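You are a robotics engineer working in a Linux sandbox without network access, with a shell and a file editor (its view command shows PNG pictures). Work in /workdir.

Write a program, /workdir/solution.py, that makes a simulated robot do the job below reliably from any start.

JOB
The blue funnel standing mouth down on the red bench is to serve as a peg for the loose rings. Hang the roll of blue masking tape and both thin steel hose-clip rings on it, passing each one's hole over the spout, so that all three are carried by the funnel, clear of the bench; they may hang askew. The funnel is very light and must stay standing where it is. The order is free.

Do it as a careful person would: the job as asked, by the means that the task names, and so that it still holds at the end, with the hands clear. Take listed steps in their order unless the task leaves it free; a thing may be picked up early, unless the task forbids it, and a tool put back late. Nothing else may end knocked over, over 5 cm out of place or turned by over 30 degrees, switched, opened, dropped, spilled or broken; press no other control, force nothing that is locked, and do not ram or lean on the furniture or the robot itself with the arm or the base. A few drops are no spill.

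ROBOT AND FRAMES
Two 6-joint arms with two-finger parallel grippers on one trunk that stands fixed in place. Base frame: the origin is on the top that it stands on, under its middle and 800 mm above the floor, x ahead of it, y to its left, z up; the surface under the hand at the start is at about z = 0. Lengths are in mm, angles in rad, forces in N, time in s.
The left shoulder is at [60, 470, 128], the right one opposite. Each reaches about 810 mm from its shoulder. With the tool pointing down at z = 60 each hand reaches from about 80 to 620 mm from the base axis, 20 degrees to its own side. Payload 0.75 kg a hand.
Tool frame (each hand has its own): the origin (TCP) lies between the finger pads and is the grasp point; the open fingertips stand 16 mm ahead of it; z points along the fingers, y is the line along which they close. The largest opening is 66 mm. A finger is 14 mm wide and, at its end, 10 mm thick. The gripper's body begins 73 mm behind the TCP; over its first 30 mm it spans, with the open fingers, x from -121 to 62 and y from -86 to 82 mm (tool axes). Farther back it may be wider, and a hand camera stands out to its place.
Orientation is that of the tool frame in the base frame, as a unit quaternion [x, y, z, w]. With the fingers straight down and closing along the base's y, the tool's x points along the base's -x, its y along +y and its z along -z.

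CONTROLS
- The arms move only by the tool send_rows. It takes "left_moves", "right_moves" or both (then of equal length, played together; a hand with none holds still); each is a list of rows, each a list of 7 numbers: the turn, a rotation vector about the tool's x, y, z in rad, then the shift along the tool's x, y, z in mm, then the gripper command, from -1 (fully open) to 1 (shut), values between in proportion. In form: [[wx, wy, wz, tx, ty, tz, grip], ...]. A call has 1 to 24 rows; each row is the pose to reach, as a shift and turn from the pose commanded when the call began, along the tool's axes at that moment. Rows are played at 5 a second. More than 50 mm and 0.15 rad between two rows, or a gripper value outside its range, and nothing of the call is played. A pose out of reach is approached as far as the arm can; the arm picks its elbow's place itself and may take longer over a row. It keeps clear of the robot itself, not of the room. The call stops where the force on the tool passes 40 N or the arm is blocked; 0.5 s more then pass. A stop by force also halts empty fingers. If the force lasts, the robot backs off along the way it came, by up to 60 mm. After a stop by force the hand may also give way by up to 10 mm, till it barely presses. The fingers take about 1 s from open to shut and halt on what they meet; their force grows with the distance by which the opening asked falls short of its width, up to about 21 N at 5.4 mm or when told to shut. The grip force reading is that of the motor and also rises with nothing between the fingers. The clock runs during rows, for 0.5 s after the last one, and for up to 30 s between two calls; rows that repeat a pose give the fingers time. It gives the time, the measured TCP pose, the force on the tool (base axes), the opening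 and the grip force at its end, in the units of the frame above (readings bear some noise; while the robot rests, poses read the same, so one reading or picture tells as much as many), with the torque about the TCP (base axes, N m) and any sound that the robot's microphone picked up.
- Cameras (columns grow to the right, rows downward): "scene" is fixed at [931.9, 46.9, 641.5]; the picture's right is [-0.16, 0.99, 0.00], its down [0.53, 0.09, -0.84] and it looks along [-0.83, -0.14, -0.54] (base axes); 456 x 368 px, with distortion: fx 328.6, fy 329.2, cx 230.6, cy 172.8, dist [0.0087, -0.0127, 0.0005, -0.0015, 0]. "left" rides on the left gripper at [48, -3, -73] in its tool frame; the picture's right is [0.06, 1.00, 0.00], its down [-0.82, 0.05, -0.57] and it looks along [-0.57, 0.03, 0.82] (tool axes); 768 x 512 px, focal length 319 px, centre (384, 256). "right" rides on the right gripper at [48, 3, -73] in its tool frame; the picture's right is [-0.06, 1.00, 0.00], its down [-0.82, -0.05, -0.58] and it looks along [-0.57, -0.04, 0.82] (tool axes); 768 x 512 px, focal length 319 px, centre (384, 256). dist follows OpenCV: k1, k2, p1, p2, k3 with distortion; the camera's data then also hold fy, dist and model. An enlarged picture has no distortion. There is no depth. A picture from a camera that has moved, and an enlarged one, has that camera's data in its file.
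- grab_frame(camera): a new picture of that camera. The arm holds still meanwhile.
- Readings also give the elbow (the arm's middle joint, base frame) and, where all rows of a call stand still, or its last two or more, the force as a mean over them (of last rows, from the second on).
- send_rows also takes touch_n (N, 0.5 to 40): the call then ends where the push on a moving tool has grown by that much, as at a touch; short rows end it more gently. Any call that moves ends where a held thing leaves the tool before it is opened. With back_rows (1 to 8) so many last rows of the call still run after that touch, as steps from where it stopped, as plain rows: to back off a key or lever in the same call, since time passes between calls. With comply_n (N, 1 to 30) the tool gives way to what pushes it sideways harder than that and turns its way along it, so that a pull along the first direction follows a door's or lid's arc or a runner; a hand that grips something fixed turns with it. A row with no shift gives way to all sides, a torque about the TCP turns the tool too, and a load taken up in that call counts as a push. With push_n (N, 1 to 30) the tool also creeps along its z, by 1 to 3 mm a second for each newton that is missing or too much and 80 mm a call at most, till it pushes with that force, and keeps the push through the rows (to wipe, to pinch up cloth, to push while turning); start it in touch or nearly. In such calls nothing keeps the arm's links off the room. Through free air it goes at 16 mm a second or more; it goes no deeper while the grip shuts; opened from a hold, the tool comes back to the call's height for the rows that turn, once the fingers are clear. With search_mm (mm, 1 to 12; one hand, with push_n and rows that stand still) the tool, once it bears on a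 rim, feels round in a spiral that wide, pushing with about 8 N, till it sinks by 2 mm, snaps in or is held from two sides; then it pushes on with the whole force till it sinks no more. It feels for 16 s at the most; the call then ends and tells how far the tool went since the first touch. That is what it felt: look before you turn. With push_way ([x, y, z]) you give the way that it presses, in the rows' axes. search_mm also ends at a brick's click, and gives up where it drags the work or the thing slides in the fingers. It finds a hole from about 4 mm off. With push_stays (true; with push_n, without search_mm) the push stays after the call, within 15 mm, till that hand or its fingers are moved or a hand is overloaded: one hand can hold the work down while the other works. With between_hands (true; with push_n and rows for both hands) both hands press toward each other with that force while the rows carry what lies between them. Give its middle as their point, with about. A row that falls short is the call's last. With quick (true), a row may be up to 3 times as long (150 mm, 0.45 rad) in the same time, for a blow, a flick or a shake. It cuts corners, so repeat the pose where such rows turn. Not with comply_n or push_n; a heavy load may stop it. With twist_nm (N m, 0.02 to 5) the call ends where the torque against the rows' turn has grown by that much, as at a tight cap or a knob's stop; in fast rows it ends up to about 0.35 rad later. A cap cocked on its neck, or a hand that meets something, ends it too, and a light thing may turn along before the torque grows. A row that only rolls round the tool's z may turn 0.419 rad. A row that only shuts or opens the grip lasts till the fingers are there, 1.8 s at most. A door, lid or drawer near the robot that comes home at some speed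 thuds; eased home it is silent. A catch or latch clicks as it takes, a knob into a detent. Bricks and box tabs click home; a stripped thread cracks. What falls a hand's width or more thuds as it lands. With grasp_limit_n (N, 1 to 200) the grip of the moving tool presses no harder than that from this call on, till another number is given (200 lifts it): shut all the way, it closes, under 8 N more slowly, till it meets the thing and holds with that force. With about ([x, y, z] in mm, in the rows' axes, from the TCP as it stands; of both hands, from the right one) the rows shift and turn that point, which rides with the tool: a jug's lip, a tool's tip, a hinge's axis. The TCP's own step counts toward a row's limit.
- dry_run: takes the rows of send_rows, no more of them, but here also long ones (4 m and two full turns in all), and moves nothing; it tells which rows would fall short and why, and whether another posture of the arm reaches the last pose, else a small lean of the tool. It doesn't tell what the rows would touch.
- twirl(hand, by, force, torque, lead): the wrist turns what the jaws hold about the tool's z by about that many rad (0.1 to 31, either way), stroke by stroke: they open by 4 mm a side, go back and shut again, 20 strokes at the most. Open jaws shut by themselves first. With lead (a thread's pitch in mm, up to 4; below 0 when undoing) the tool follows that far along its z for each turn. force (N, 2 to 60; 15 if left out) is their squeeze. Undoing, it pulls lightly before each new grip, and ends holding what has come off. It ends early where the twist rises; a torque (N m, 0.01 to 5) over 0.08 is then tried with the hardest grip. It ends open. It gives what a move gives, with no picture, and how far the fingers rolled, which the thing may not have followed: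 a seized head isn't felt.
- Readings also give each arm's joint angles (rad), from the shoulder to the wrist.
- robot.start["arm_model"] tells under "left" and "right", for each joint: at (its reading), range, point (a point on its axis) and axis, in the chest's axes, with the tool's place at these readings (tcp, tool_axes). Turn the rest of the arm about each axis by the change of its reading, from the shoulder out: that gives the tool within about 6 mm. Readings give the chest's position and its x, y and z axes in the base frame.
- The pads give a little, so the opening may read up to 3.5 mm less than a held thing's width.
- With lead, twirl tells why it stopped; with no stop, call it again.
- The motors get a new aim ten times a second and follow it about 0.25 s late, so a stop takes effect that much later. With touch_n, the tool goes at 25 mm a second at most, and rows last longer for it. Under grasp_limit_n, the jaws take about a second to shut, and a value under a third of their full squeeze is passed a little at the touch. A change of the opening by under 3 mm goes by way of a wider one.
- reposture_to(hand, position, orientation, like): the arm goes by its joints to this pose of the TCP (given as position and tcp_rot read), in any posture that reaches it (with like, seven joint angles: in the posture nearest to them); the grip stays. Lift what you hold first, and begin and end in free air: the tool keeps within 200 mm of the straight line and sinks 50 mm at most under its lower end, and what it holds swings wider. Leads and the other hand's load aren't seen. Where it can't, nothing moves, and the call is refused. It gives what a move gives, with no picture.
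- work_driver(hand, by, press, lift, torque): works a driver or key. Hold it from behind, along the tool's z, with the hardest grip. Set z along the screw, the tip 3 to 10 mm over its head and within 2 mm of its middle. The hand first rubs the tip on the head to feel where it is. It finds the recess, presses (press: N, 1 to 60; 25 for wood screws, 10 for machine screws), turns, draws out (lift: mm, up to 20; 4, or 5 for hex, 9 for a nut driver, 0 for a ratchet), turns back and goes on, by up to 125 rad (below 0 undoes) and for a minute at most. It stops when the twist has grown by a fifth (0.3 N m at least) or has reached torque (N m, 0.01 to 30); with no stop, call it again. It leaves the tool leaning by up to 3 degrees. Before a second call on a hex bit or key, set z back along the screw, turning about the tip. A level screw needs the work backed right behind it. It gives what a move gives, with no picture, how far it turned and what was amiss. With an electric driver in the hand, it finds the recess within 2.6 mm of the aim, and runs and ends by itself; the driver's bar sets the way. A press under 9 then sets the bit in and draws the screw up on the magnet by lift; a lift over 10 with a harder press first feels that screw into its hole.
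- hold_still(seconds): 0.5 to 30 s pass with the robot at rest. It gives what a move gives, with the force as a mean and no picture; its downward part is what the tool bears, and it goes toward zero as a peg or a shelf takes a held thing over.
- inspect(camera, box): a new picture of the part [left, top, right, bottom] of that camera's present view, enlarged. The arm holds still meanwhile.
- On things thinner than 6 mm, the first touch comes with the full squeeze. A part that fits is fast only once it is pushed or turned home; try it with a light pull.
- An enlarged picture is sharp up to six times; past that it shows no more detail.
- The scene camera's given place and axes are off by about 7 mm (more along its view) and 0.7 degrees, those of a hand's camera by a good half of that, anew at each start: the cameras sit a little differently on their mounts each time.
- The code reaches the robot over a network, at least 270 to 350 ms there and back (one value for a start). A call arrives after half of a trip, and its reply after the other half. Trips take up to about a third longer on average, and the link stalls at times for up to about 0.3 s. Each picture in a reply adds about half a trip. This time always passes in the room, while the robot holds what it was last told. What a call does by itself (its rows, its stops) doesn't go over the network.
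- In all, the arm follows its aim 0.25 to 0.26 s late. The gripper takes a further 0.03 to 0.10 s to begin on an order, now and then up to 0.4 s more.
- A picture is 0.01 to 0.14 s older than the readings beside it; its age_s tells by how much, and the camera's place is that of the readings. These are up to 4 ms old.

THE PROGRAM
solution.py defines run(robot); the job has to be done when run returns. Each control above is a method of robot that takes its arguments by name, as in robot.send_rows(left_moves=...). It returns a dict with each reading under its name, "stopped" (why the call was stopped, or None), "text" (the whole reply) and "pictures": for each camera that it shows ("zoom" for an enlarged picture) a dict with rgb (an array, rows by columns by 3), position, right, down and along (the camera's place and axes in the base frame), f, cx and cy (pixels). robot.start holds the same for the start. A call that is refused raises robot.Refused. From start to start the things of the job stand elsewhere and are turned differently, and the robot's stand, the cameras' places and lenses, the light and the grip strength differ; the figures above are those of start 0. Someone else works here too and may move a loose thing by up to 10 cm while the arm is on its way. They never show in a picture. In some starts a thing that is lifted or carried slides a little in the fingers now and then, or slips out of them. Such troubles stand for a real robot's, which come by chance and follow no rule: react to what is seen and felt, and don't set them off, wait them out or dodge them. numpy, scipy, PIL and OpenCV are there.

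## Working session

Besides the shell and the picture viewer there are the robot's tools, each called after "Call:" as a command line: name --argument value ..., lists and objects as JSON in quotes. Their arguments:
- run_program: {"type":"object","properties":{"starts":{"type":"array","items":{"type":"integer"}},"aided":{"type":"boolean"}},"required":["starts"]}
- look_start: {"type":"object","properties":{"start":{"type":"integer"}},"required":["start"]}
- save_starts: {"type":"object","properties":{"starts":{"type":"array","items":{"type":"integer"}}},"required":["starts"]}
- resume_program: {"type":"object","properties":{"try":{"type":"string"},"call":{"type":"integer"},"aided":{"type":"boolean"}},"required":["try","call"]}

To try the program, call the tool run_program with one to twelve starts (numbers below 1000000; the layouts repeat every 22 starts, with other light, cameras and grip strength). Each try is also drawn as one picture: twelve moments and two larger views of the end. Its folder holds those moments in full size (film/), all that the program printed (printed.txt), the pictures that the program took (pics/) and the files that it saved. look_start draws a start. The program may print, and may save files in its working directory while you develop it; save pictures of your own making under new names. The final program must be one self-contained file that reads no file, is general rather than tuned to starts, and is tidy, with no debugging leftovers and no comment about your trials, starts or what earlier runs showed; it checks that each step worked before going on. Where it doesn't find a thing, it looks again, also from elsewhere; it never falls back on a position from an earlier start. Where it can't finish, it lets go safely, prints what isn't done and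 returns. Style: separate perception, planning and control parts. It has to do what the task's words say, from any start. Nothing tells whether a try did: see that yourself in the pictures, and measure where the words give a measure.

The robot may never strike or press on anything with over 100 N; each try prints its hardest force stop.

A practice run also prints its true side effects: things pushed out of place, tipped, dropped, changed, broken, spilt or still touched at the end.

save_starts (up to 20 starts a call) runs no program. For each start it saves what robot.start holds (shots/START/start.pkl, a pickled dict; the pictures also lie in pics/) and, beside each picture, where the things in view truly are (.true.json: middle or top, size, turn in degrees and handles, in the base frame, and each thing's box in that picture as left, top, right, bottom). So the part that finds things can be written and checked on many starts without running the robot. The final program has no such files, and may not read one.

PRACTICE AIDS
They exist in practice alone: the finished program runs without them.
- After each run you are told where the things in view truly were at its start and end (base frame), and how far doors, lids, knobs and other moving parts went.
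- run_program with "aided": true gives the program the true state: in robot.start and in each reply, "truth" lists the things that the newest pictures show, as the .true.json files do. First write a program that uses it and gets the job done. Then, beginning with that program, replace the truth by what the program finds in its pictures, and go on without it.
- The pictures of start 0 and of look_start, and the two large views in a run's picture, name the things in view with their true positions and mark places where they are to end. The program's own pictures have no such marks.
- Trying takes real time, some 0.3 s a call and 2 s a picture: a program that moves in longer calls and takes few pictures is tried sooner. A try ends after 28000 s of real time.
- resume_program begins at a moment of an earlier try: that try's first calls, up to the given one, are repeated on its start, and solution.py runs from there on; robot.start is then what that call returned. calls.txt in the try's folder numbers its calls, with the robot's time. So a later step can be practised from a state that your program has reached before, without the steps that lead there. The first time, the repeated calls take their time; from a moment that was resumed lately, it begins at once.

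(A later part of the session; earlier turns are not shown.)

```bash
cd /workdir/dev; wc -l parts/*.py hook.py; cat parts/10_basics.py; cat parts/30_planning.py
```

```text
  108 parts/10_basics.py
  352 parts/20_perception.py
  148 parts/25_finding.py
  319 parts/30_planning.py
  143 parts/40_control.py
  367 parts/50_job.py
   90 hook.py
 1527 total
"""Hangs a roll of tape and two hose clips on the spout of an upturned funnel.

The file has five parts: geometry, perception, planning, control and the job.
Lengths are in mm and angles in rad, in the base frame unless said otherwise.
"""
from dataclasses import dataclass
from itertools import product
from operator import attrgetter, itemgetter
from typing import Callable

import cv2
import numpy as np
from scipy.optimize import least_squares
from scipy.spatial.transform import Rotation

# =============================================================================
# Geometry
# =============================================================================

UP = np.array([0.0, 0.0, 1.0])
FLAT = np.array([1.0, 1.0, 0.0])
TOOL_DOWN = np.diag([-1.0, 1.0, -1.0])
MAX_OPENING = 66.0
FINGERTIP = 16.0                     # how far the fingertips stand ahead of the TCP

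# Round things are given as (radius, height) profiles, from the foot up.
FUNNEL = ((57.5, 0.0), (57.5, 6.0), (8.3, 71.5), (6.0, 125.0))
SPOUT_TOP = 125.0
SPOUT_BORE = 4.4
TAPE_OUTER, TAPE_CORE, TAPE_INNER, TAPE_HEIGHT = 56.0, 40.8, 38.0, 25.0
CLIP_RADIUS, CLIP_HEIGHT = 20.4, 12.0    # radius: middle of the band's bright top edge
HOUSING_RADIUS = 25.0                    # from a clip's middle to that of its screw housing


def unit(vector):
    return vector / np.linalg.norm(vector, axis=-1, keepdims=True)


def turn(rotvec):
    return Rotation.from_rotvec(rotvec).as_matrix()


def rotvec_of(matrix):
    return Rotation.from_matrix(matrix).as_rotvec()


def wrap(angle):
    return (angle + np.pi) % (2 * np.pi) - np.pi


def heading(angle):
    """Level unit vector(s) at this angle from the base's x."""
    return np.stack([np.cos(angle), np.sin(angle), np.zeros_like(angle)], -1)


def bearing(vector):
    return float(np.arctan2(vector[1], vector[0]))


def level_distance(a, b):
    return float(np.hypot(a[0] - b[0], a[1] - b[1]))


def angle_between(a, b):
    return float(np.arccos(np.clip(unit(a) @ unit(b), -1.0, 1.0)))


def turn_between(a, b):
    """The smallest rotation that takes direction a to direction b."""
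    normal = np.cross(a, b)
    size = np.linalg.norm(normal)
    return turn(normal / size * np.arctan2(size, a @ b)) if size > 1e-9 else np.eye(3)


def seat_height(radius):
    """The height at which a level ring with a hole of this radius rests on the funnel."""
    return float(np.interp(radius, [FUNNEL[2][0], FUNNEL[1][0]], [FUNNEL[2][1], FUNNEL[1][1]]))


@dataclass(frozen=True)
class Pose:
    """A place and an orientation; the columns of axes are the frame's x, y and z."""
    place: np.ndarray
    axes: np.ndarray

    def to_base(self, points):
        return self.place + np.asarray(points) @ self.axes.T

    def to_local(self, points):
        return (np.asarray(points) - self.place) @ self.axes

    def shifted(self, shift):
        return Pose(self.place + shift, self.axes)

    def __matmul__(self, other):
        return Pose(self.to_base(other.place), self.axes @ other.axes)

    def inverse(self):
        return Pose(-self.place @ self.axes, self.axes.T)


def upright(place):
    return Pose(np.asarray(place, float), np.eye(3))


def tool_axes(yaw, pitch=0.0, roll=0.0):
    """Fingers down with the camera facing along yaw; a positive pitch swings them that way."""
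    return turn([0, 0, yaw]) @ turn([0, -pitch, 0]) @ turn([roll, 0, 0]) @ TOOL_DOWN


# =============================================================================
# Planning
# =============================================================================

# ---- the arm ----------------------------------------------------------------

UPPER_ARM, FOREARM, WRIST_TO_TCP = 305.9, 300.0, 200.0
TOOL_ON_WRIST = Pose(np.array([WRIST_TO_TCP, 0.0, 0.0]), turn([0.0, np.pi / 2, 0.0]))
TRAVEL_HEIGHT = 200.0                # of the TCP: a held ring then clears the spout


def wrist_of(tool):
    return tool.to_base([0.0, 0.0, -WRIST_TO_TCP])


def joints_of(shoulder, tool):
    """Waist, shoulder, elbow, forearm roll, wrist bend and wrist roll, with the elbow up."""
    reach = wrist_of(tool) - shoulder
    span = np.linalg.norm(reach)
    lift, fold = np.arccos(np.clip([(span ** 2 + UPPER_ARM ** 2 - FOREARM ** 2) / (2 * span * UPPER_ARM),
                                    (span ** 2 - UPPER_ARM ** 2 - FOREARM ** 2) / (2 * UPPER_ARM * FOREARM)], -1, 1))
    lift += np.arcsin(reach[2] / span)
    forearm = turn([0, 0, bearing(reach)]) @ turn([0, fold - lift, 0])
    wrist = Rotation.from_matrix(forearm.T @ tool.axes @ TOOL_ON_WRIST.axes.T).as_euler("XYX")
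    return np.r_[bearing(reach), -lift, fold, wrist]


def frames_of(shoulder, joints):
    """The frames at the elbow, the wrist and the tool."""
    upper_arm = Pose(shoulder, turn([0, 0, joints[0]]) @ turn([0, joints[1], 0]))
    elbow = upper_arm @ Pose(np.array([UPPER_ARM, 0.0, 0.0]), turn([0, joints[2], 0]))
    wrist = elbow @ Pose(np.array([FOREARM, 0.0, 0.0]), Rotation.from_euler("XYX", joints[3:]).as_matrix())
    return elbow, wrist, wrist @ TOOL_ON_WRIST


def backed_off(tool, distance):
    return tool.shifted(-distance * tool.axes[:, 2])


def raised(tool, height=TRAVEL_HEIGHT):
    return tool.shifted(max(height - tool.place[2], 0.0) * UP)


# ---- paths ------------------------------------------------------------------

def separation(a, b):
    """The distance and the angle between two poses."""
    return np.array([np.linalg.norm(b.place - a.place), np.linalg.norm(rotvec_of(a.axes.T @ b.axes))])


def blend(a, b, share):
    return Pose(a.place + share * (b.place - a.place), a.axes @ turn(share * rotvec_of(a.axes.T @ b.axes)))


def eased(extent, step):
    """Shares of a move of this distance and angle at which to set rows: it starts and ends slowly."""
    count = int(np.ceil(1.5 * max(extent[0] / step, extent[1] / 0.12, 1e-3)))
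    shares = np.linspace(0, 1, count + 1)[1:]
    return shares ** 2 * (3 - 2 * shares)


def straight(start, goal, step):
    return [blend(start, goal, share) for share in eased(separation(start, goal), step)]


def route(shoulder, start, goal, step):
    """Up to the travel height, over by the joints, and down."""
    first, last = joints_of(shoulder, raised(start)), joints_of(shoulder, raised(goal))

    def on_the_way(share):
        return raised(frames_of(shoulder, first + share * (last - first))[2])

    probes = [on_the_way(share) for share in np.linspace(0, 1, 7)]
    extent = sum(separation(a, b) for a, b in zip(probes, probes[1:]))
    return (straight(start, raised(start), step) + [on_the_way(share) for share in eased(extent, step)]
            + straight(raised(goal), goal, step))


# Where a hand looks from: (radius, azimuth toward the other arm, height, yaw from that azimuth, pitch).
LOOKOUTS = ((220, 0.25, 240, 0.0, -0.5), (220, 0.9, 230, 0.0, -0.5), (220, 1.45, 230, 0.0, -0.5),
            (300, 1.35, 270, 0.0, -0.1), (370, 1.15, 270, -0.85, -0.1), (490, 1.25, 230, 0.0, 0.25))
MORE_LOOKOUTS = ((430, 0.85, 300, 0.0, 0.1), (380, 0.35, 310, 0.0, 0.0), (300, -0.3, 310, 0.0, -0.2),
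                 (240, 0.55, 280, 0.5, -0.4), (240, 1.2, 260, -0.5, -0.4), (330, 1.7, 280, -0.5, -0.1))
PARKING = (280, 0.3, 300, 0.0, 0.0)


def station(shoulder, radius, azimuth, height, yaw, pitch):
    inward = -np.sign(shoulder[1])
    place = shoulder * FLAT + radius * heading(inward * azimuth) + height * UP
    return Pose(place, tool_axes(inward * (azimuth + yaw), pitch))


# ---- what is in the way -----------------------------------------------------

ARM_BASE = ((72.0, 0.0), (72.0, 78.0), (50.0, 82.0), (50.0, 160.0))
ARM_PLATE = ((106.0, 0.0), (106.0, 11.0))
MAST = ((50.0, 0.0), (50.0, 45.0), (40.0, 50.0), (40.0, 85.0), (22.0, 90.0), (22.0, 450.0))
LOADED_FUNNEL = ((62.0, 0.0), (62.0, 66.0), (36.0, 68.0), (36.0, 88.0), (8.0, 90.0), (6.0, SPOUT_TOP))


def gripper_points(opening):
    """Points on the surface of the fingers, the rail and the cameras, in the tool frame."""
    points = []
    for z, back, front, thickness in ((16, -3, 9, 3), (0, -8, 12, 10), (-20, -15, 14, 18),
                                      (-40, -24, 22, 26), (-60, -28, 29, 29)):
        points += product((back, front), np.outer((-1, 1), (opening / 2, opening / 2 + thickness)).flat, [z])
    points += product((-38, 0, 30), np.linspace(-84, 84, 9), [-74])
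    points += product((-122, -100, -70), (-24, 0, 24), (-95, -140))
    points += product([62], (-10, 10), [-79])
    return np.array(points, float)


def gap_to(points, foot, profile):
    """The least distance from the points to an upright round solid; about zero inside it."""
    radii, heights = np.transpose(profile)
    levels = np.linspace(heights[0], heights[-1], int(heights[-1] / 6) + 2)
    points = points - foot
    outside = np.hypot(points[:, :1], points[:, 1:2]) - np.interp(levels, heights, radii)
    return np.hypot(np.maximum(outside, 0), points[:, 2:] - levels).min()


def crowding(gap, wanted):
    """A cost that grows from 0, at the gap wanted, to 1 at none."""
    return np.maximum(1 - gap / wanted, 0.0) ** 2


def posture_cost(shoulder, tool):
    """How awkward this pose of the tool is for the arm; infinite if out of its reach."""
    slack = UPPER_ARM + FOREARM - np.linalg.norm(wrist_of(tool) - shoulder)
    joints = joints_of(shoulder, tool)
    if slack < 10 or abs(joints[3]) > 1.2 or not 0.25 < joints[4] < 2.1 or abs(joints[5]) > 2.5:
        return np.inf
    elbow, wrist, _ = frames_of(shoulder, joints)
    mast_gap = gap_to(np.linspace(elbow.place, wrist.place, 12), np.zeros(3), MAST) - 35
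    return crowding(slack, 70) + 20 * crowding(mast_gap, 40) + 0.08 * joints[5] ** 2


def fixtures(shoulders):
    """The robot's own fixed parts, as solids."""
    return [(np.zeros(3), MAST, 20.0)] + [(shoulder * FLAT, profile, weight) for shoulder in shoulders
                                          for profile, weight in ((ARM_BASE, 20.0), (ARM_PLATE, 1.0))]


class Obstacles:
    """What a hand has to keep clear of round a place: solids, as (foot, profile, weight), and clutter."""

    def __init__(self, solids, clutter, place, radius):
        self.solids = [solid for solid in solids if level_distance(solid[0], place) < 400]
        self.clutter_gaps = clutter.gaps(place, radius)

    def cost(self, points):
        """The clutter's height is not known: the higher a point is, the less likely it is met."""
        heights = points[:, 2]
        risk = (crowding(self.clutter_gaps(points), np.interp(heights, (10, 25), (15, 35)))
                * np.interp(heights, (10, 25, 70, 95, 200, 240), (0.4, 1, 1, 0.06, 0.04, 0)))
        return 6 * risk.max() + 0.15 * risk.sum() + sum(weight * crowding(gap_to(points, foot, profile), 25)
                                                        for foot, profile, weight in self.solids)


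# ---- holding the rings ------------------------------------------------------

PAD = np.array([2.5, 0.0, 11.0])     # the part of the pads that takes a ring, in the tool frame
HOVER = 110.0                        # how far back along the fingers an approach begins
YAWS = np.linspace(-2.1, 2.1, 29)    # of the tool, from the way the arm points
PITCHES = (0.0, -0.2, 0.2, -0.4, 0.4, -0.55, 0.55)


@dataclass(frozen=True)
class RingKind:
    """What is known of a kind of ring, and how it is held and hung."""
    name: str
    wanted: int
    find: Callable
    outlines: Callable
    hung_outlines: Callable
    outer: float
    hole: float
    height: float
    pinch_offset: float              # from its middle to between the pads
    pinch_height: float              # from its foot to the middle of the pads
    widths: tuple                    # the least and the greatest opening that holding it gives
    opening: float                   # with which the fingers come down round it
    letting_go: float                # the opening with which they leave it on the funnel
    lean: float                      # how far it leans when hung, for a finger to clear the spout
    nesting: float                   # how far off the funnel's axis it sits, for each rad that it leans
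    drop: float                      # how far over its seat it is let go

    def middle(self, ring):
        return ring.to_base(self.height / 2 * UP)


TAPE = RingKind("roll of tape", 1, find_tapes, tape_outlines, tape_outlines, TAPE_OUTER, TAPE_INNER, TAPE_HEIGHT,
                pinch_offset=47.0, pinch_height=15.0, widths=(13.0, 26.0), opening=46.0, letting_go=26.0,
                lean=0.14, nesting=41.0, drop=11.0)
CLIP = RingKind("hose clip", 2, find_clips, clip_outlines, hung_clip_outlines, 30.0, 20.0, CLIP_HEIGHT,
                pinch_offset=0.0, pinch_height=10.0, widths=(34.0, 56.0), opening=MAX_OPENING, letting_go=MAX_OPENING,
                lean=0.0, nesting=0.0, drop=20.0)


@dataclass(frozen=True)
class Grasp:
    """A way to take a level ring: the tool's yaw and pitch, and the side its middle lies on."""
    kind: RingKind
    yaw: float
    pitch: float
    side: float

    def pose(self, foot):
        axes = tool_axes(self.yaw, self.pitch)
        height = self.kind.pinch_height + 3 * abs(np.sin(self.pitch))
        pads = foot + height * UP - self.side * self.kind.pinch_offset * axes[:, 1]
        return Pose(pads - axes @ PAD, axes)

    def aim(self, tool, ring):
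        """The pose to be read at the grasp. A ring seen aslant tells how the hand really leans."""
        truing = turn_between(ring.axis, UP)
        goal = self.pose(tool.place + truing @ (ring.place - tool.place))
        return Pose(goal.place, truing.T @ goal.axes)

    def can_close(self, tool, ring):
        """Whether the ring lies between the fingers well enough, with the tool where it is."""
        off = self.aim(tool, ring).place - tool.place
        return (abs(off @ heading(self.yaw)) < 12 and abs(off @ tool.axes[:, 1]) < 9
                and -off[2] < 3 + self.kind.height / 4)


def rank_grasps(shoulder, kind, ring, obstacles):
    """The ways to take this ring off the bench, as (cost, grasp)."""
    foot, ranked = ring.place * FLAT, []
    points = gripper_points(kind.opening)
    sides = (-1.0, 1.0) if kind.pinch_offset else (0.0,)
    for yaw, pitch, side in product(bearing(foot - shoulder) + YAWS, PITCHES, sides):
        grasp = Grasp(kind, yaw, pitch, side)
        tool = grasp.pose(foot)
        cost = 2.5 * pitch ** 2 + max(posture_cost(shoulder, pose) for pose in (tool, raised(backed_off(tool, HOVER))))
        if np.isfinite(cost):
            cost += obstacles.cost(np.vstack([backed_off(tool, back).to_base(points) for back in (0, 35, 70)]))
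            if ring.housing is not None:
                cost += min(abs(ring.housing @ tool.axes[:, 1]) / 0.7, 1.0) ** 4
            ranked.append((cost, grasp))
    return ranked


@dataclass(frozen=True)
class Hold:
    """A ring in the fingers; its pose is in the tool frame."""
    kind: RingKind
    ring: Pose

    @property
    def middle(self):
        return self.kind.middle(self.ring)

    @property
    def bite(self):
        """How far the fingertips reach past the ring's top."""
        return FINGERTIP - self.ring.to_base(self.kind.height * UP)[2]

    def askew(self, axes):
        return angle_between(axes @ self.ring.axes[:, 2], UP)

    def tool_for(self, axes, point):
        """The pose of the tool that puts the ring round this point of the funnel's axis."""
        nested = point + self.kind.nesting * (axes @ self.ring.axes[:, 2]) * FLAT
        return Pose(nested - axes @ self.middle, axes)


def rank_carries(shoulder, hold, tip, depth, obstacles):
    """The tool's axes for lowering a held ring to this depth under the spout's tip, as (cost, axes)."""
    points, ranked = gripper_points(hold.kind.letting_go), []
    roll = hold.kind.lean * np.sign(hold.ring.place[1])
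    for yaw, pitch in product(bearing(tip - shoulder) + YAWS, np.linspace(-0.6, 0.5, 12)):
        axes, askew = tool_axes(yaw, pitch, roll), hold.askew(tool_axes(yaw, pitch))
        low, high = hold.tool_for(axes, tip - depth * UP), raised(hold.tool_for(axes, tip + 60 * UP))
        cost = max(posture_cost(shoulder, pose) for pose in (low, high)) if askew < 0.7 else np.inf
        if np.isfinite(cost):
            cost += 10 * askew ** 2 + 3 * max(pitch, 0) ** 2 + 0.5 * pitch ** 2
            ranked.append((cost + obstacles.cost(low.to_base(points)), axes))
    return ranked


def vantages(lens, hold, axes, height):
    """Offsets of a held ring from the spout's tip, this high over it, that leave the tip in view;
    the steepest and nearest views come first."""
    tool, ranked = hold.tool_for(axes, np.zeros(3)), []
    eye, middle = tool.to_base([lens.camera.place, hold.middle])
    way = unit(eye * FLAT)
    for shift in np.arange(-45.0, 61.0, 7.5):
        tip = -height * UP - shift * way
        passing = level_distance(eye + (tip - eye) * eye[2] / (eye[2] - tip[2]), middle)
        margin = max(hold.kind.hole - passing, passing - hold.kind.outer)
        hidden = not lens.shows(tool.to_local([tip, tip + 25 * way])).all()
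        ranked.append((angle_between(eye - tip, UP) + 0.004 * abs(shift) + 2 * crowding(margin, 18) + 5 * hidden, -tip))
    return cheapest(ranked)


def overlooks(shoulder, point):
    """Poses, in different yaws, from which a hand has this point in view from above."""
    for yaw in bearing(point - shoulder) + np.array([0.0, -0.9, 0.9]):
        poses = [Pose(point - axes @ [-15.0, 0.0, 90.0], axes) for axes in (tool_axes(yaw, pitch) for pitch in PITCHES)]
        yield from cheapest((posture_cost(shoulder, raised(pose)) + pitch ** 2, raised(pose))
                            for pitch, pose in zip(PITCHES, poses))[:1]


def rank_rests(shoulder, hold, taken_from, obstacles):
    """Poses for putting a held ring down again near where it was taken, as (cost, pose)."""
    rim = hold.ring.to_base(circle(hold.kind.outer, 0.0, full_turn(24))[0])
    points = np.vstack([gripper_points(hold.kind.opening), rim])
    low = taken_from.shifted((8 - taken_from.to_base(points)[:, 2].min()) * UP)
    poses = [low.shifted(distance * way) for distance, way in product((0, 30, 60), heading(full_turn(8)))]
    return [(posture_cost(shoulder, pose) + obstacles.cost(pose.to_base(points))
             + 0.005 * level_distance(pose.place, low.place), pose) for pose in poses]


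def cheapest(ranked):
    """The feasible choices among (cost, choice), cheapest first."""
    return [choice for cost, choice in sorted(ranked, key=itemgetter(0)) if np.isfinite(cost)]
```

```bash
cd /workdir/dev; cat parts/40_control.py; cat hook.py
```

```text
# =============================================================================
# Control
# =============================================================================

MAX_ROWS, MAX_CALL_TURN = 24, 2.0
MAX_ROW = np.array([45.0, 0.135])                         # distance and angle between two rows
MAX_LEAD = np.array([0.025, 0.08, 0.04, 0.03, 0.03, 0.03])   # of each joint's command over its reading
MAX_SHORTFALL = 14.0                                      # that friction and sag can account for


class Setback(Exception):
    """A step did not work; the message says how."""


def friction_leads(shoulder, tool):
    """How far each joint's command must at least lead it, turning forward and turning back."""
    load = level_distance(tool.place, shoulder) / 500
    return (np.array([0.0, 0.0, 0.008, 0.0, 0.002, 0.0]),
            np.array([0.0, -0.030 * load, -0.008, 0.0, -0.005, 0.0]))


class Hand:
    """One arm with its gripper and its camera."""

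    def __init__(self, robot, side):
        self.robot, self.side = robot, side
        start = robot.start
        shoulder_on_chest = np.asarray(start["arm_model"][side]["point"][1])
        self.shoulder = start["chest position"] + shoulder_on_chest @ np.asarray(start["chest axes"])
        self.read(start)
        self.command, self.grip = self.pose, -1.0
        self.command_known = True    # no longer once the robot has changed it
        self.lens = View(start["pictures"][side])
        self.lens.camera = self.pose.inverse() @ self.lens.camera
        self.mount_error = None

    def read(self, reply):
        self.pose = Pose(np.asarray(reply[f"{self.side}_position"], float),
                         Rotation.from_quat(reply[f"{self.side}_tcp_rot"]).as_matrix())
        self.opening = float(reply[f"{self.side}_gripper_width"])
        self.joint_readings = [float(angle) for angle in reply[f"{self.side}_joint angles"]]

    def rows(self, commands):
        steps = [self.command.inverse() @ command for command in commands]
        return {f"{self.side}_moves": [[*map(float, rotvec_of(step.axes)), *map(float, step.place), self.grip]
                                       for step in steps]}

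    def call(self, control, **arguments):
        try:
            return getattr(self.robot, control)(**arguments)
        except self.robot.Refused as refusal:
            raise Setback(f"{control} was refused: {refusal}") from refusal

    def send(self, commands):
        """Plays the commanded poses, in as many calls as it takes; tells whether all were in reach."""
        while commands:
            turned = [separation(self.command, command)[1] > MAX_CALL_TURN for command in commands[:MAX_ROWS]]
            count = (turned + [True]).index(True)
            reply = self.call("send_rows", **self.rows(commands[:count]))
            self.read(reply)
            self.command, commands = commands[count - 1], commands[count:]
            if reply["stopped"] or "out of reach" in reply["text"]:
                self.command, self.command_known = self.pose, False
                if reply["stopped"]:
                    raise Setback(reply["stopped"].split(";")[0])
                return False
        return True

    def restate_command(self):
        """Commands the present pose outright, so that the command is known again. In free air only."""
        self.command_known, pose = True, self.pose
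        try:
            self.read(self.robot.reposture_to(hand=self.side, position=pose.place.tolist(), like=self.joint_readings,
                                              orientation=Rotation.from_matrix(pose.axes).as_quat().tolist()))
            self.command = pose
        except self.robot.Refused:
            self.command_known = False

    def follow(self, path):
        """Takes the tool along the path; each joint's command leads by what its friction holds back."""
        joints = joints_of(self.shoulder, self.pose)
        lead = np.clip(wrap(joints_of(self.shoulder, self.command) - joints), -MAX_LEAD, MAX_LEAD)
        commands = [self.command]
        for pose in path + path[-1:]:
            goal = joints_of(self.shoulder, pose)
            way = np.where(np.abs(goal - joints) > 0.002, np.sign(goal - joints), 0)
            forward, back = friction_leads(self.shoulder, pose)
            lead = np.select([way > 0, way < 0], [np.maximum(lead, forward), np.minimum(lead, back)], lead)
            joints = np.where(way != 0, goal, joints)
            last, command = commands[-1], frames_of(self.shoulder, goal + lead)[2]
            count = int(max(separation(last, command) / MAX_ROW)) + 1
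            commands += [blend(last, command, row / count) for row in range(1, count + 1)]
        return self.send(commands[1:])

    def move(self, goal, step=20.0, tolerance=np.inf):
        """Goes straight there, as far as it can, and nudges the tool on while it rests farther
        off than tolerance."""
        for _ in range(3):
            in_reach = self.follow(straight(self.pose, goal, step))
            shortfall = separation(self.pose, goal)[0]
            if shortfall <= tolerance or not in_reach:
                break
            if shortfall > MAX_SHORTFALL:
                raise Setback(f"something is in the {self.side} hand's way")

    def travel(self, goal, step=40.0):
        """Goes there, over whatever stands on the bench."""
        if not self.command_known:
            self.move(raised(self.pose), step=step)
            self.restate_command()
        in_reach = self.follow(route(self.shoulder, self.pose, goal, step))
        if not in_reach and separation(self.pose, goal)[0] > 2 * MAX_SHORTFALL:
            raise Setback(f"the {self.side} hand cannot get where it should")

    def rise(self):
        """Draws the fingers back along their own length, then lifts them to the travel height."""
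        self.move(backed_off(self.pose, float(np.clip(170 - self.pose.place[2], 0, 90))), step=12)
        self.move(raised(self.pose))

    def can_reach(self, *goals):
        path = route(self.shoulder, self.pose, goals[0], 400.0)[3::4] + list(goals)
        return "fall short" not in self.call("dry_run", **self.rows(path))["text"]

    def set_opening(self, opening):
        grip = float(np.clip(1 - 2 * opening / MAX_OPENING, -1, 1))
        if grip != self.grip:
            self.grip = grip
            self.send([self.command] * 3)

    def look(self, point=None, half_width=None):
        """A new picture: the whole view, or enlarged to hold half_width round a point."""
        if point is None:
            view = View(self.call("grab_frame", camera=self.side)["pictures"][self.side])
        else:
            box = self.lens.box_around(self.pose.to_local(point), half_width)
            view = View(self.call("inspect", camera=self.side, box=box)["pictures"]["zoom"])
        self.pose = view.camera @ self.lens.camera.inverse()
        if self.mount_error is not None:
            view.camera = view.camera.shifted(self.pose.axes @ self.mount_error)
        view.mask_fingers(self.pose, self.opening)
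        return view


# ---------------- development hook (not part of the final program) ----------------
import pickle as _pickle, builtins as _b, traceback as _tb, time as _time
np.set_printoptions(precision=1, suppress=True, linewidth=220)
_LOG = open('log.txt', 'a')
_S = dict(n=0, t=0.0, truth={}, data=[], hand=None)
def log(*a): _b.print(*a, file=_LOG, flush=True)
def print(*a):
    log('PRINT', *a); _b.print(*a)
def _truth(r):
    for n in ('funnel', 'masking tape', 'hose clip'):
        ts = [t for t in (r.get('truth') or []) if t['name'] == n]
        if ts:
            s = ' '.join('%s t%.0f' % (np.array(t['centre'], float), t.get('tilt', 0)) for t in ts)
            v = np.array([[*t['centre'], t.get('tilt', 0)] for t in ts], float); o = _S['truth'].get(n)
            if o is None or o.shape != v.shape or np.abs(o - v).max() > 1.5: log('      truth', n, s); _S['truth'][n] = v
class _Robot:
    def __init__(s, robot): s._r = robot; s.start = robot.start; s.Refused = robot.Refused; s.n = 0; _truth(robot.start)
    def __getattr__(s, name):
        f = getattr(s._r, name)
        def call(**kw):
            s.n += 1
            r = f(**kw)
            if name == 'send_rows':
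                side = 'left' if 'left_moves' in kw else 'right'
                rows = kw[side + '_moves']
                log('  #%d rows %s n=%d d=%s t=%.1f p=%s w=%.1f F=%s %s' % (s.n, side[0], len(rows), np.array(rows[-1][3:6]), r['time'], np.array(r[side + '_position']), r[side + '_gripper_width'], np.array(r[side + '_force']).round(), r['stopped'] or ''))
                if r['stopped'] or 'sound' in r['text'].lower() or 'short' in r['text']: log('    TEXT', [l[:260] for l in r['text'].split('\n') if not l.startswith(('left_', 'right_', 'chest', 'time', 'left joints', 'right joints', 'stops so', 'stopped'))])
            elif name == 'reposture_to': log('  #%d reposture' % s.n, np.array(kw['position']), np.array(r[kw['hand'] + '_position']), r['stopped'])
            elif name == 'dry_run':
                if 'fall short' in r['text']: log('  #%d dry' % s.n, r['text'][:200].replace('\n', ' '))
            _truth(r); _S['time'] = r.get('time', _S.get('time'))
            for k, c in (r.get('pictures') or {}).items(): _S['last'] = c
            return r
        return call
_look = Hand.look
def _look2(self, *a, **k):
    v = _look(self, *a, **k)
    v.index = len(_S['data']); _S['hand'] = self
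    _S['data'].append(dict(cam=_S['last'], p=self.pose.place, R=self.pose.axes, w=self.opening, mount=self.mount_error, fits=[], call=self.robot.n))
    log('  #%d look %d %s' % (self.robot.n, v.index, 'zoom' if a else ''))
    return v
Hand.look = _look2
def _rel(p):
    return _S['hand'].pose.to_local(p) if _S['hand'] else p
_fit = fit_outlines
def fit_outlines(view, fn, *a, **k):
    s = _fit(view, fn, *a, **k)
    if hasattr(view, 'index'): _S['data'][view.index]['fits'].append((fn.__name__, s.pose.place, s.pose.axes, s.support))
    return s
def _say(tag, s):
    log('     fit %s s=%.2f at %s tilt %s | in tool %s %s' % (tag, s.support, s.place, np.degrees(s.axis[:2]), _rel(s.place), np.degrees((s.axis @ _S['hand'].pose.axes)[:2])))
def _finder(tag, f):
    def g(*a, **k):
        r = f(*a, **k)
        if isinstance(r, np.ndarray): log('     fit spout at', r, '| in tool', _rel(r))
        else:
            for s in (r if isinstance(r, list) else [r] if r else []): _say(tag, s)
        return r
    return g
for _k in (TAPE, CLIP): object.__setattr__(_k, 'find', _finder(_k.name[-4:], _k.find))
find_funnel, find_held, find_spout = _finder('funnel', find_funnel), _finder('held', find_held), _finder('spout', find_spout)
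def _wrap(name):
    f = getattr(Job, name)
    def g(self, *a, **k):
        t = _time.process_time()
        log('>', name, *[getattr(x, 'name', None) or getattr(x, 'side', '') for x in a])
        r = f(self, *a, **k)
        log('<', name, ('yaw %.2f pitch %.2f side %d' % (r.yaw, r.pitch, r.side)) if isinstance(r, Grasp) else r if isinstance(r, int) else '', 'cpu %.1f' % (_time.process_time() - t))
        return r
    setattr(Job, name, g)
for _n in ('survey', 'choose_grasp', 'pick', 'carry_to_spout', 'close_in', 'let_go', 'put_down', 'inspect_funnel'):
    if hasattr(Job, _n): _wrap(_n)
_follow = Hand.follow
def _follow2(self, path):
    r = _follow(self, path)
    log('     err', self.pose.place - path[-1].place, np.degrees(rotvec_of(self.pose.axes @ path[-1].axes.T)))
    return r
Hand.follow = _follow2
_run = run
def run(robot):
    try: _run(_Robot(robot))
    except BaseException:
        log(_tb.format_exc()); raise
    finally:
        for d in _S['data']:
            d['cam'] = dict(d['cam']); d['cam']['rgb'] = cv2.imencode('.png', d['cam']['rgb'])[1]
        log('END t', _S.get('time'), 'mount', _S['hand'].mount_error)
        _pickle.dump(_S['data'], open('data.pkl', 'wb'))
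```

```bash
cd /workdir/dev; cat parts/50_job.py
```

```text
# =============================================================================
# The job
# =============================================================================

ATTEMPTS = 7                         # for each ring
APPROACH = ((45, 25), (22, 15), (0, 12))   # stages: (distance short of the grasp, how far off the ring may be)


class Bench:
    """What is known of the things on the bench."""

    def __init__(self, shoulders):
        self.fixtures = fixtures(shoulders)
        self.clutter = ClutterMap()
        self.funnel = None           # the middle of its foot
        self.loose = {TAPE: [], CLIP: []}
        self.hung = {TAPE: 0, CLIP: 0}

    @property
    def tip(self):
        return self.funnel + SPOUT_TOP * UP

    def missing(self, kind):
        return kind.wanted - self.hung[kind]

    def note_spout(self, view, slack):
        """Places the funnel by its spout's tip, if that shows within slack of where it was."""
        tip, eye = find_spout(view, self.tip, slack), view.camera.place
        if tip is not None:
            self.funnel = (eye + (tip - eye) * (eye[2] - SPOUT_TOP) / (eye[2] - tip[2])) * FLAT
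        return tip is not None

    def on_funnel(self, ring):
        return self.funnel is not None and level_distance(ring.place, self.funnel) < 45

    def recall(self, kind, ring):
        """The known rings that are this one."""
        return [other for other in self.loose[kind] if level_distance(other.place, ring.place) < 40]

    def forget(self, kind, ring):
        self.loose[kind] = [other for other in self.loose[kind] if other not in self.recall(kind, ring)]

    def remember(self, kind, ring):
        ring = best_of([ring, *self.recall(kind, ring)])
        self.forget(kind, ring)
        self.loose[kind].append(ring)

    def obstacles(self, place, radius):
        """All but the thing that stands at this place."""
        solids = [(self.funnel, LOADED_FUNNEL if any(self.hung.values()) else FUNNEL, 20.0)]
        solids += [(ring.place * FLAT, ((kind.outer, 0.0), (kind.outer, kind.height)), 2.0)
                   for kind, rings in self.loose.items() for ring in rings]
        solids = [solid for solid in solids if level_distance(solid[0], place) > 20]
        return Obstacles(self.fixtures + solids, self.clutter, place, radius)


class Job:
    """Hangs the rings one after the other; after any setback it lets go and starts that ring anew."""

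    def __init__(self, robot):
        self.hands = [Hand(robot, side) for side in ("left", "right")]
        self.hand = self.hands[0]
        self.bench = Bench([hand.shoulder for hand in self.hands])
        self.hold = None             # the ring in the fingers
        self.taken_from = None       # the tool's pose when it took that ring
        self.failed_holds = 0
        self.failed = []             # (place, yaw) of the grasps that did not get their ring

    # ---- searching ----------------------------------------------------------

    def look_closely(self, kind, ring, slack):
        """The ring in an enlarged picture, if it is within slack of where it was."""
        found = kind.find(self.hand.look(ring.place, kind.outer + slack + 10), ring.place, slack)
        return best_of(other for other in found if level_distance(other.place, ring.place) < slack)

    def scan(self):
        """Notes what the hand sees from where it is; doubtful rings get a closer look."""
        bench, view = self.bench, self.hand.look()
        bench.clutter.add(view)
        funnel = find_funnel(view, view.bench_point(), 300)
        if funnel:
            bench.funnel = funnel.place * FLAT
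        for kind in filter(bench.missing, bench.loose):
            for ring in kind.find(view, view.bench_point(), 260):
                if ring.support < 0.65 and not bench.on_funnel(ring) and not bench.recall(kind, ring):
                    ring = self.look_closely(kind, ring, 15)
                if ring and ring.support > 0.42 and not bench.on_funnel(ring):
                    bench.remember(kind, ring)
        return view

    def survey(self, lookouts, enough=lambda: False):
        hand, views = self.hand, []
        for lookout in lookouts:
            if not enough():
                hand.travel(station(hand.shoulder, *lookout))
                views.append(self.scan())
        return views

    def use(self, hand):
        """Works with this hand from now on. At its first use it surveys its side of the bench."""
        if hand is not self.hand:
            self.park()
            self.hand = hand
        if hand.mount_error is None:
            hand.mount_error = mount_error(self.survey(LOOKOUTS)[::-1], hand.pose, hand.opening)

    def search(self, enough):
        """Looks from here, then from all lookouts of both hands, until enough() holds."""
        if not enough():
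            self.scan()
        for hand in sorted(self.hands, key=lambda other: other is not self.hand):
            if not enough():
                surveyed = hand.mount_error is not None
                self.use(hand)
                self.survey(LOOKOUTS[::-1] * surveyed + MORE_LOOKOUTS, enough)
        return enough()

    def inspect_funnel(self, kind):
        """Finds the spout from above and counts the rings of this kind that hang round it."""
        hand, bench, count = self.hand, self.bench, None
        seat = seat_height(kind.hole)
        for pose in overlooks(hand.shoulder, bench.tip):
            hand.travel(pose)
            view = hand.look(bench.tip - 50 * UP, 80)
            if not bench.note_spout(view, 40):
                bench.note_spout(hand.look(), 130)
                continue
            count = count_hung(view, kind.hung_outlines, bench.funnel, kind.hole,
                               seat + kind.height * np.arange(kind.wanted), bench.hung[kind] + 1)
            if count > bench.hung[kind]:
                break
        if count is None:
            raise Setback("the funnel is not seen standing")
        return count

    # ---- picking ------------------------------------------------------------

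    def grasps(self, hand, kind, ring):
        """As (cost, grasp); those like one that failed at this place cost more."""
        yaws = [yaw for place, yaw in self.failed if level_distance(place, ring.place) < 30]
        ranked = rank_grasps(hand.shoulder, kind, ring, self.bench.obstacles(ring.place * FLAT, kind.outer))
        return [(cost + sum(3 * crowding(abs(np.sin(grasp.yaw - yaw)), 0.7) for yaw in yaws), grasp)
                for cost, grasp in ranked]

    def choose_hand(self, kind, ring):
        def cost(hand):
            if not any(overlooks(hand.shoulder, self.bench.tip)):
                return np.inf
            return min((cost for cost, _ in self.grasps(hand, kind, ring)), default=1e3) + 1.2 * (hand is not self.hand)

        return min(self.hands, key=cost)

    def choose_grasp(self, kind, ring, near=None):
        """The best grasp that the arm can reach, with a margin to its own body if there is room."""
        hand, ranked = self.hand, self.grasps(self.hand, kind, ring)
        if near:
            ranked = [(cost + 0.3 * abs(wrap(grasp.yaw - near.yaw)), grasp) for cost, grasp in ranked]
        for margin, count in ((14.0, 12), (6.0, 12), (0.0, 12), (-8.0, 30)):
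            for grasp in cheapest(ranked)[:count]:
                goal = grasp.aim(hand.pose, ring) if near else grasp.pose(ring.place * FLAT)
                inward = unit((hand.shoulder - goal.place) * FLAT)
                if hand.can_reach(backed_off(goal, HOVER), goal.shifted(margin * (inward - UP / 3))):
                    return grasp
        raise Setback(f"there is no way to take the {kind.name}")

    def look_again(self, kind, ring, slack):
        ring = self.look_closely(kind, ring, slack)
        if ring is None:
            raise Setback(f"the {kind.name} is not where it was")
        return ring

    def pick(self, kind, ring):
        """Comes down on the ring in stages, aiming anew from a picture at each, and lifts it."""
        self.use(self.choose_hand(kind, ring))
        hand = self.hand
        self.bench.forget(kind, ring)
        grasp = self.choose_grasp(kind, ring)
        hand.travel(backed_off(grasp.pose(ring.place * FLAT), HOVER))
        self.bench.clutter.add(hand.look())
        ring = self.look_again(kind, ring, 50)
        grasp = self.choose_grasp(kind, ring, near=grasp)
        hand.set_opening(kind.opening)
        hover = backed_off(grasp.aim(hand.pose, ring), HOVER)
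        if (separation(hand.pose, hover) > [50, 0.4]).any():
            hand.travel(hover)
        else:
            hand.move(hover)
        self.failed.append((ring.place, grasp.yaw))
        for back, slack in APPROACH:
            ring = self.look_again(kind, ring, slack + 15 * (back == APPROACH[0][0]))
            hand.move(backed_off(grasp.aim(hand.pose, ring), back), step=15, tolerance=2.5 + back / 10)
        ring = self.look_again(kind, ring, 12)
        if separation(hand.pose, grasp.aim(hand.pose, ring))[0] > 3.5:
            hand.move(grasp.aim(hand.pose, ring), tolerance=2.5)
        if not grasp.can_close(hand.pose, ring):
            raise Setback(f"the fingers do not get round the {kind.name}")
        held = hand.pose.inverse() @ ring.pose
        self.taken_from = hand.pose
        self.hold = Hold(kind, held.shifted([0.0, grasp.side * kind.pinch_offset - held.place[1], 0.0]))
        hand.set_opening(kind.widths[0] - 4)
        hand.move(backed_off(hand.pose, 35), step=10)
        self.check_hold()
        self.failed.pop()
        if self.hold.bite < 3 and self.failed_holds < 2:
            self.failed_holds += 1
            raise Setback(f"the {kind.name} is held only by its edge")

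    def holds_something(self):
        return self.hold is not None and self.hold.kind.widths[0] < self.hand.opening < self.hold.kind.widths[1]

    def check_hold(self, view=None):
        """Measures how the ring sits in the fingers now."""
        hand, kind = self.hand, self.hold.kind
        if not self.holds_something():
            raise Setback(f"the {kind.name} is not in the fingers")
        view = view or hand.look(hand.pose.to_base(self.hold.middle), kind.outer + 15)
        ring = find_held(view, kind.outlines, hand.pose @ self.hold.ring, hand.pose @ upright(PAD))
        if ring is None:
            raise Setback(f"the {kind.name} is not seen in the fingers")
        self.hold = Hold(kind, hand.pose.inverse() @ ring.pose)

    # ---- hanging ------------------------------------------------------------

    def release_depth(self):
        """How far under the spout's tip the held ring's middle is to be let go."""
        kind = self.hold.kind
        return SPOUT_TOP - seat_height(kind.hole) - kind.height / 2 - kind.drop - CLIP_HEIGHT * self.bench.hung[CLIP]

    def choose_carry(self):
        hand, bench = self.hand, self.bench
        obstacles = bench.obstacles(bench.funnel, TAPE_OUTER + 20)
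        for axes in cheapest(rank_carries(hand.shoulder, self.hold, bench.tip, self.release_depth(), obstacles))[:15]:
            if hand.can_reach(*(self.hold.tool_for(axes, bench.tip + rise * UP) for rise in (60, -self.release_depth()))):
                return axes
        raise Setback(f"the {self.hold.kind.name} cannot be brought over the spout as it is held")

    def carry_to_spout(self):
        """Takes the ring to where the spout's tip shows below it; gives the tool's axes."""
        hand, bench, misses = self.hand, self.bench, 0
        for _ in range(5):
            axes = self.choose_carry()
            planned = self.hold.askew(axes)
            offset = vantages(hand.lens, self.hold, axes, 50 + self.hold.kind.height / 2)[2 * misses]
            hand.travel(self.hold.tool_for(axes, bench.tip + offset), step=30)
            view = hand.look()
            self.check_hold(view)
            if not bench.note_spout(view, 130 if misses else 50):
                misses += 1
            elif self.hold.askew(axes) < planned + 0.15:
                return axes
        raise Setback("the spout is not seen")

    def check_ring_and_spout(self, tip, slack):
        """Measures both in one picture; gives the tip, or None where it does not show."""
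        hand = self.hand
        view = hand.look(hand.pose.to_base(self.hold.middle), self.hold.kind.outer + 20)
        self.check_hold(view)
        return find_spout(view, tip, slack)

    def close_in(self, axes, tip):
        """Brings the ring close over the tip, to where that shows, and measures both; gives the tip."""
        hand, kind = self.hand, self.hold.kind
        for choice in range(4):
            height = kind.height / 2 + kind.outer * np.sin(self.hold.askew(axes)) + 14
            offset = vantages(hand.lens, self.hold, axes, height)[choice]
            hand.move(self.hold.tool_for(axes, tip + offset), step=12, tolerance=4)
            seen = self.check_ring_and_spout(tip, 20)
            if seen is not None:
                hand.move(self.hold.tool_for(axes, seen + (height - 6) * UP), step=8, tolerance=2.5)
                return seen
        raise Setback("the spout is not where it was")

    def hang(self):
        """Passes the held ring over the spout, lowers it nearly to its seat and lets it go."""
        hand, kind = self.hand, self.hold.kind
        axes = self.carry_to_spout()
        tip = self.close_in(axes, self.bench.tip)
        hand.move(self.hold.tool_for(axes, tip - (kind.height / 2 + 4) * UP), step=10, tolerance=2.5)
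        seen = self.check_ring_and_spout(tip, 10)
        tip = tip if seen is None else seen
        if level_distance(hand.pose.to_base(self.hold.middle), tip) > kind.hole - FUNNEL[-1][0]:
            raise Setback(f"the {kind.name} is not round the spout")
        hand.move(self.hold.tool_for(axes, tip - self.release_depth() * UP), step=8)
        self.let_go()

    # ---- letting go ---------------------------------------------------------

    def let_go(self):
        hand = self.hand
        if self.hold:
            hand.set_opening(max(self.hold.kind.letting_go, hand.opening + 6))
            self.hold = None
        hand.rise()
        hand.set_opening(MAX_OPENING)

    def put_down(self):
        """Lifts the held ring straight up, and lays it on a clear spot near where it was taken."""
        hand, hold = self.hand, self.hold
        obstacles = self.bench.obstacles(self.taken_from.to_base(hold.middle) * FLAT, hold.kind.outer)
        rest = cheapest(rank_rests(hand.shoulder, hold, self.taken_from, obstacles) + [(1e3, self.taken_from)])[0]
        if level_distance(hand.pose.place, rest.place) > 100:
            hand.travel(backed_off(rest, HOVER), step=30)
        hand.move(backed_off(rest, 30), step=15)
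        hand.move(rest, step=10)

    def recover(self):
        """Leaves the hand empty, open and high, whatever it was doing."""
        for _ in range(3):
            try:
                if self.holds_something():
                    self.put_down()
                return self.let_go()
            except Setback as setback:
                print(f"While letting go: {setback}.")
        return self.let_go()

    def park(self):
        self.hand.travel(station(self.hand.shoulder, *PARKING))

    # ---- the whole job ------------------------------------------------------

    def hang_next(self, kind):
        """One attempt at hanging a ring of this kind; False if there is none to be found."""
        bench = self.bench
        found = self.search(lambda: bench.loose[kind])
        if found:
            self.pick(kind, best_of(found))
            self.hang()
        else:
            self.use(min(self.hands, key=lambda hand: level_distance(hand.shoulder, bench.funnel)))
        count = self.inspect_funnel(kind)
        if count > bench.hung[kind]:
            bench.hung[kind] = count
        elif found:
            raise Setback(f"the {kind.name} is not seen on the funnel")
        return bool(found)

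    def hang_all(self, kind):
        for _ in range(ATTEMPTS * kind.wanted):
            try:
                if not self.bench.missing(kind) or not self.hang_next(kind):
                    break
            except Setback as setback:
                print(f"Trying again: {setback}.")
                self.recover()

    def run(self):
        bench = self.bench
        try:
            self.use(self.hand)
            if self.search(lambda: bench.funnel is not None):
                self.hang_all(TAPE)
                self.hang_all(CLIP)
            else:
                print("The funnel was not found.")
            self.park()
        except Setback as setback:
            print(f"Giving up: {setback}.")
        for kind in bench.hung:
            state = "Not done" if bench.missing(kind) else "Done"
            print(f"{state}: {kind.name}, {bench.hung[kind]} of {kind.wanted} seen hanging on the funnel.")


def run(robot):
    Job(robot).run()
```

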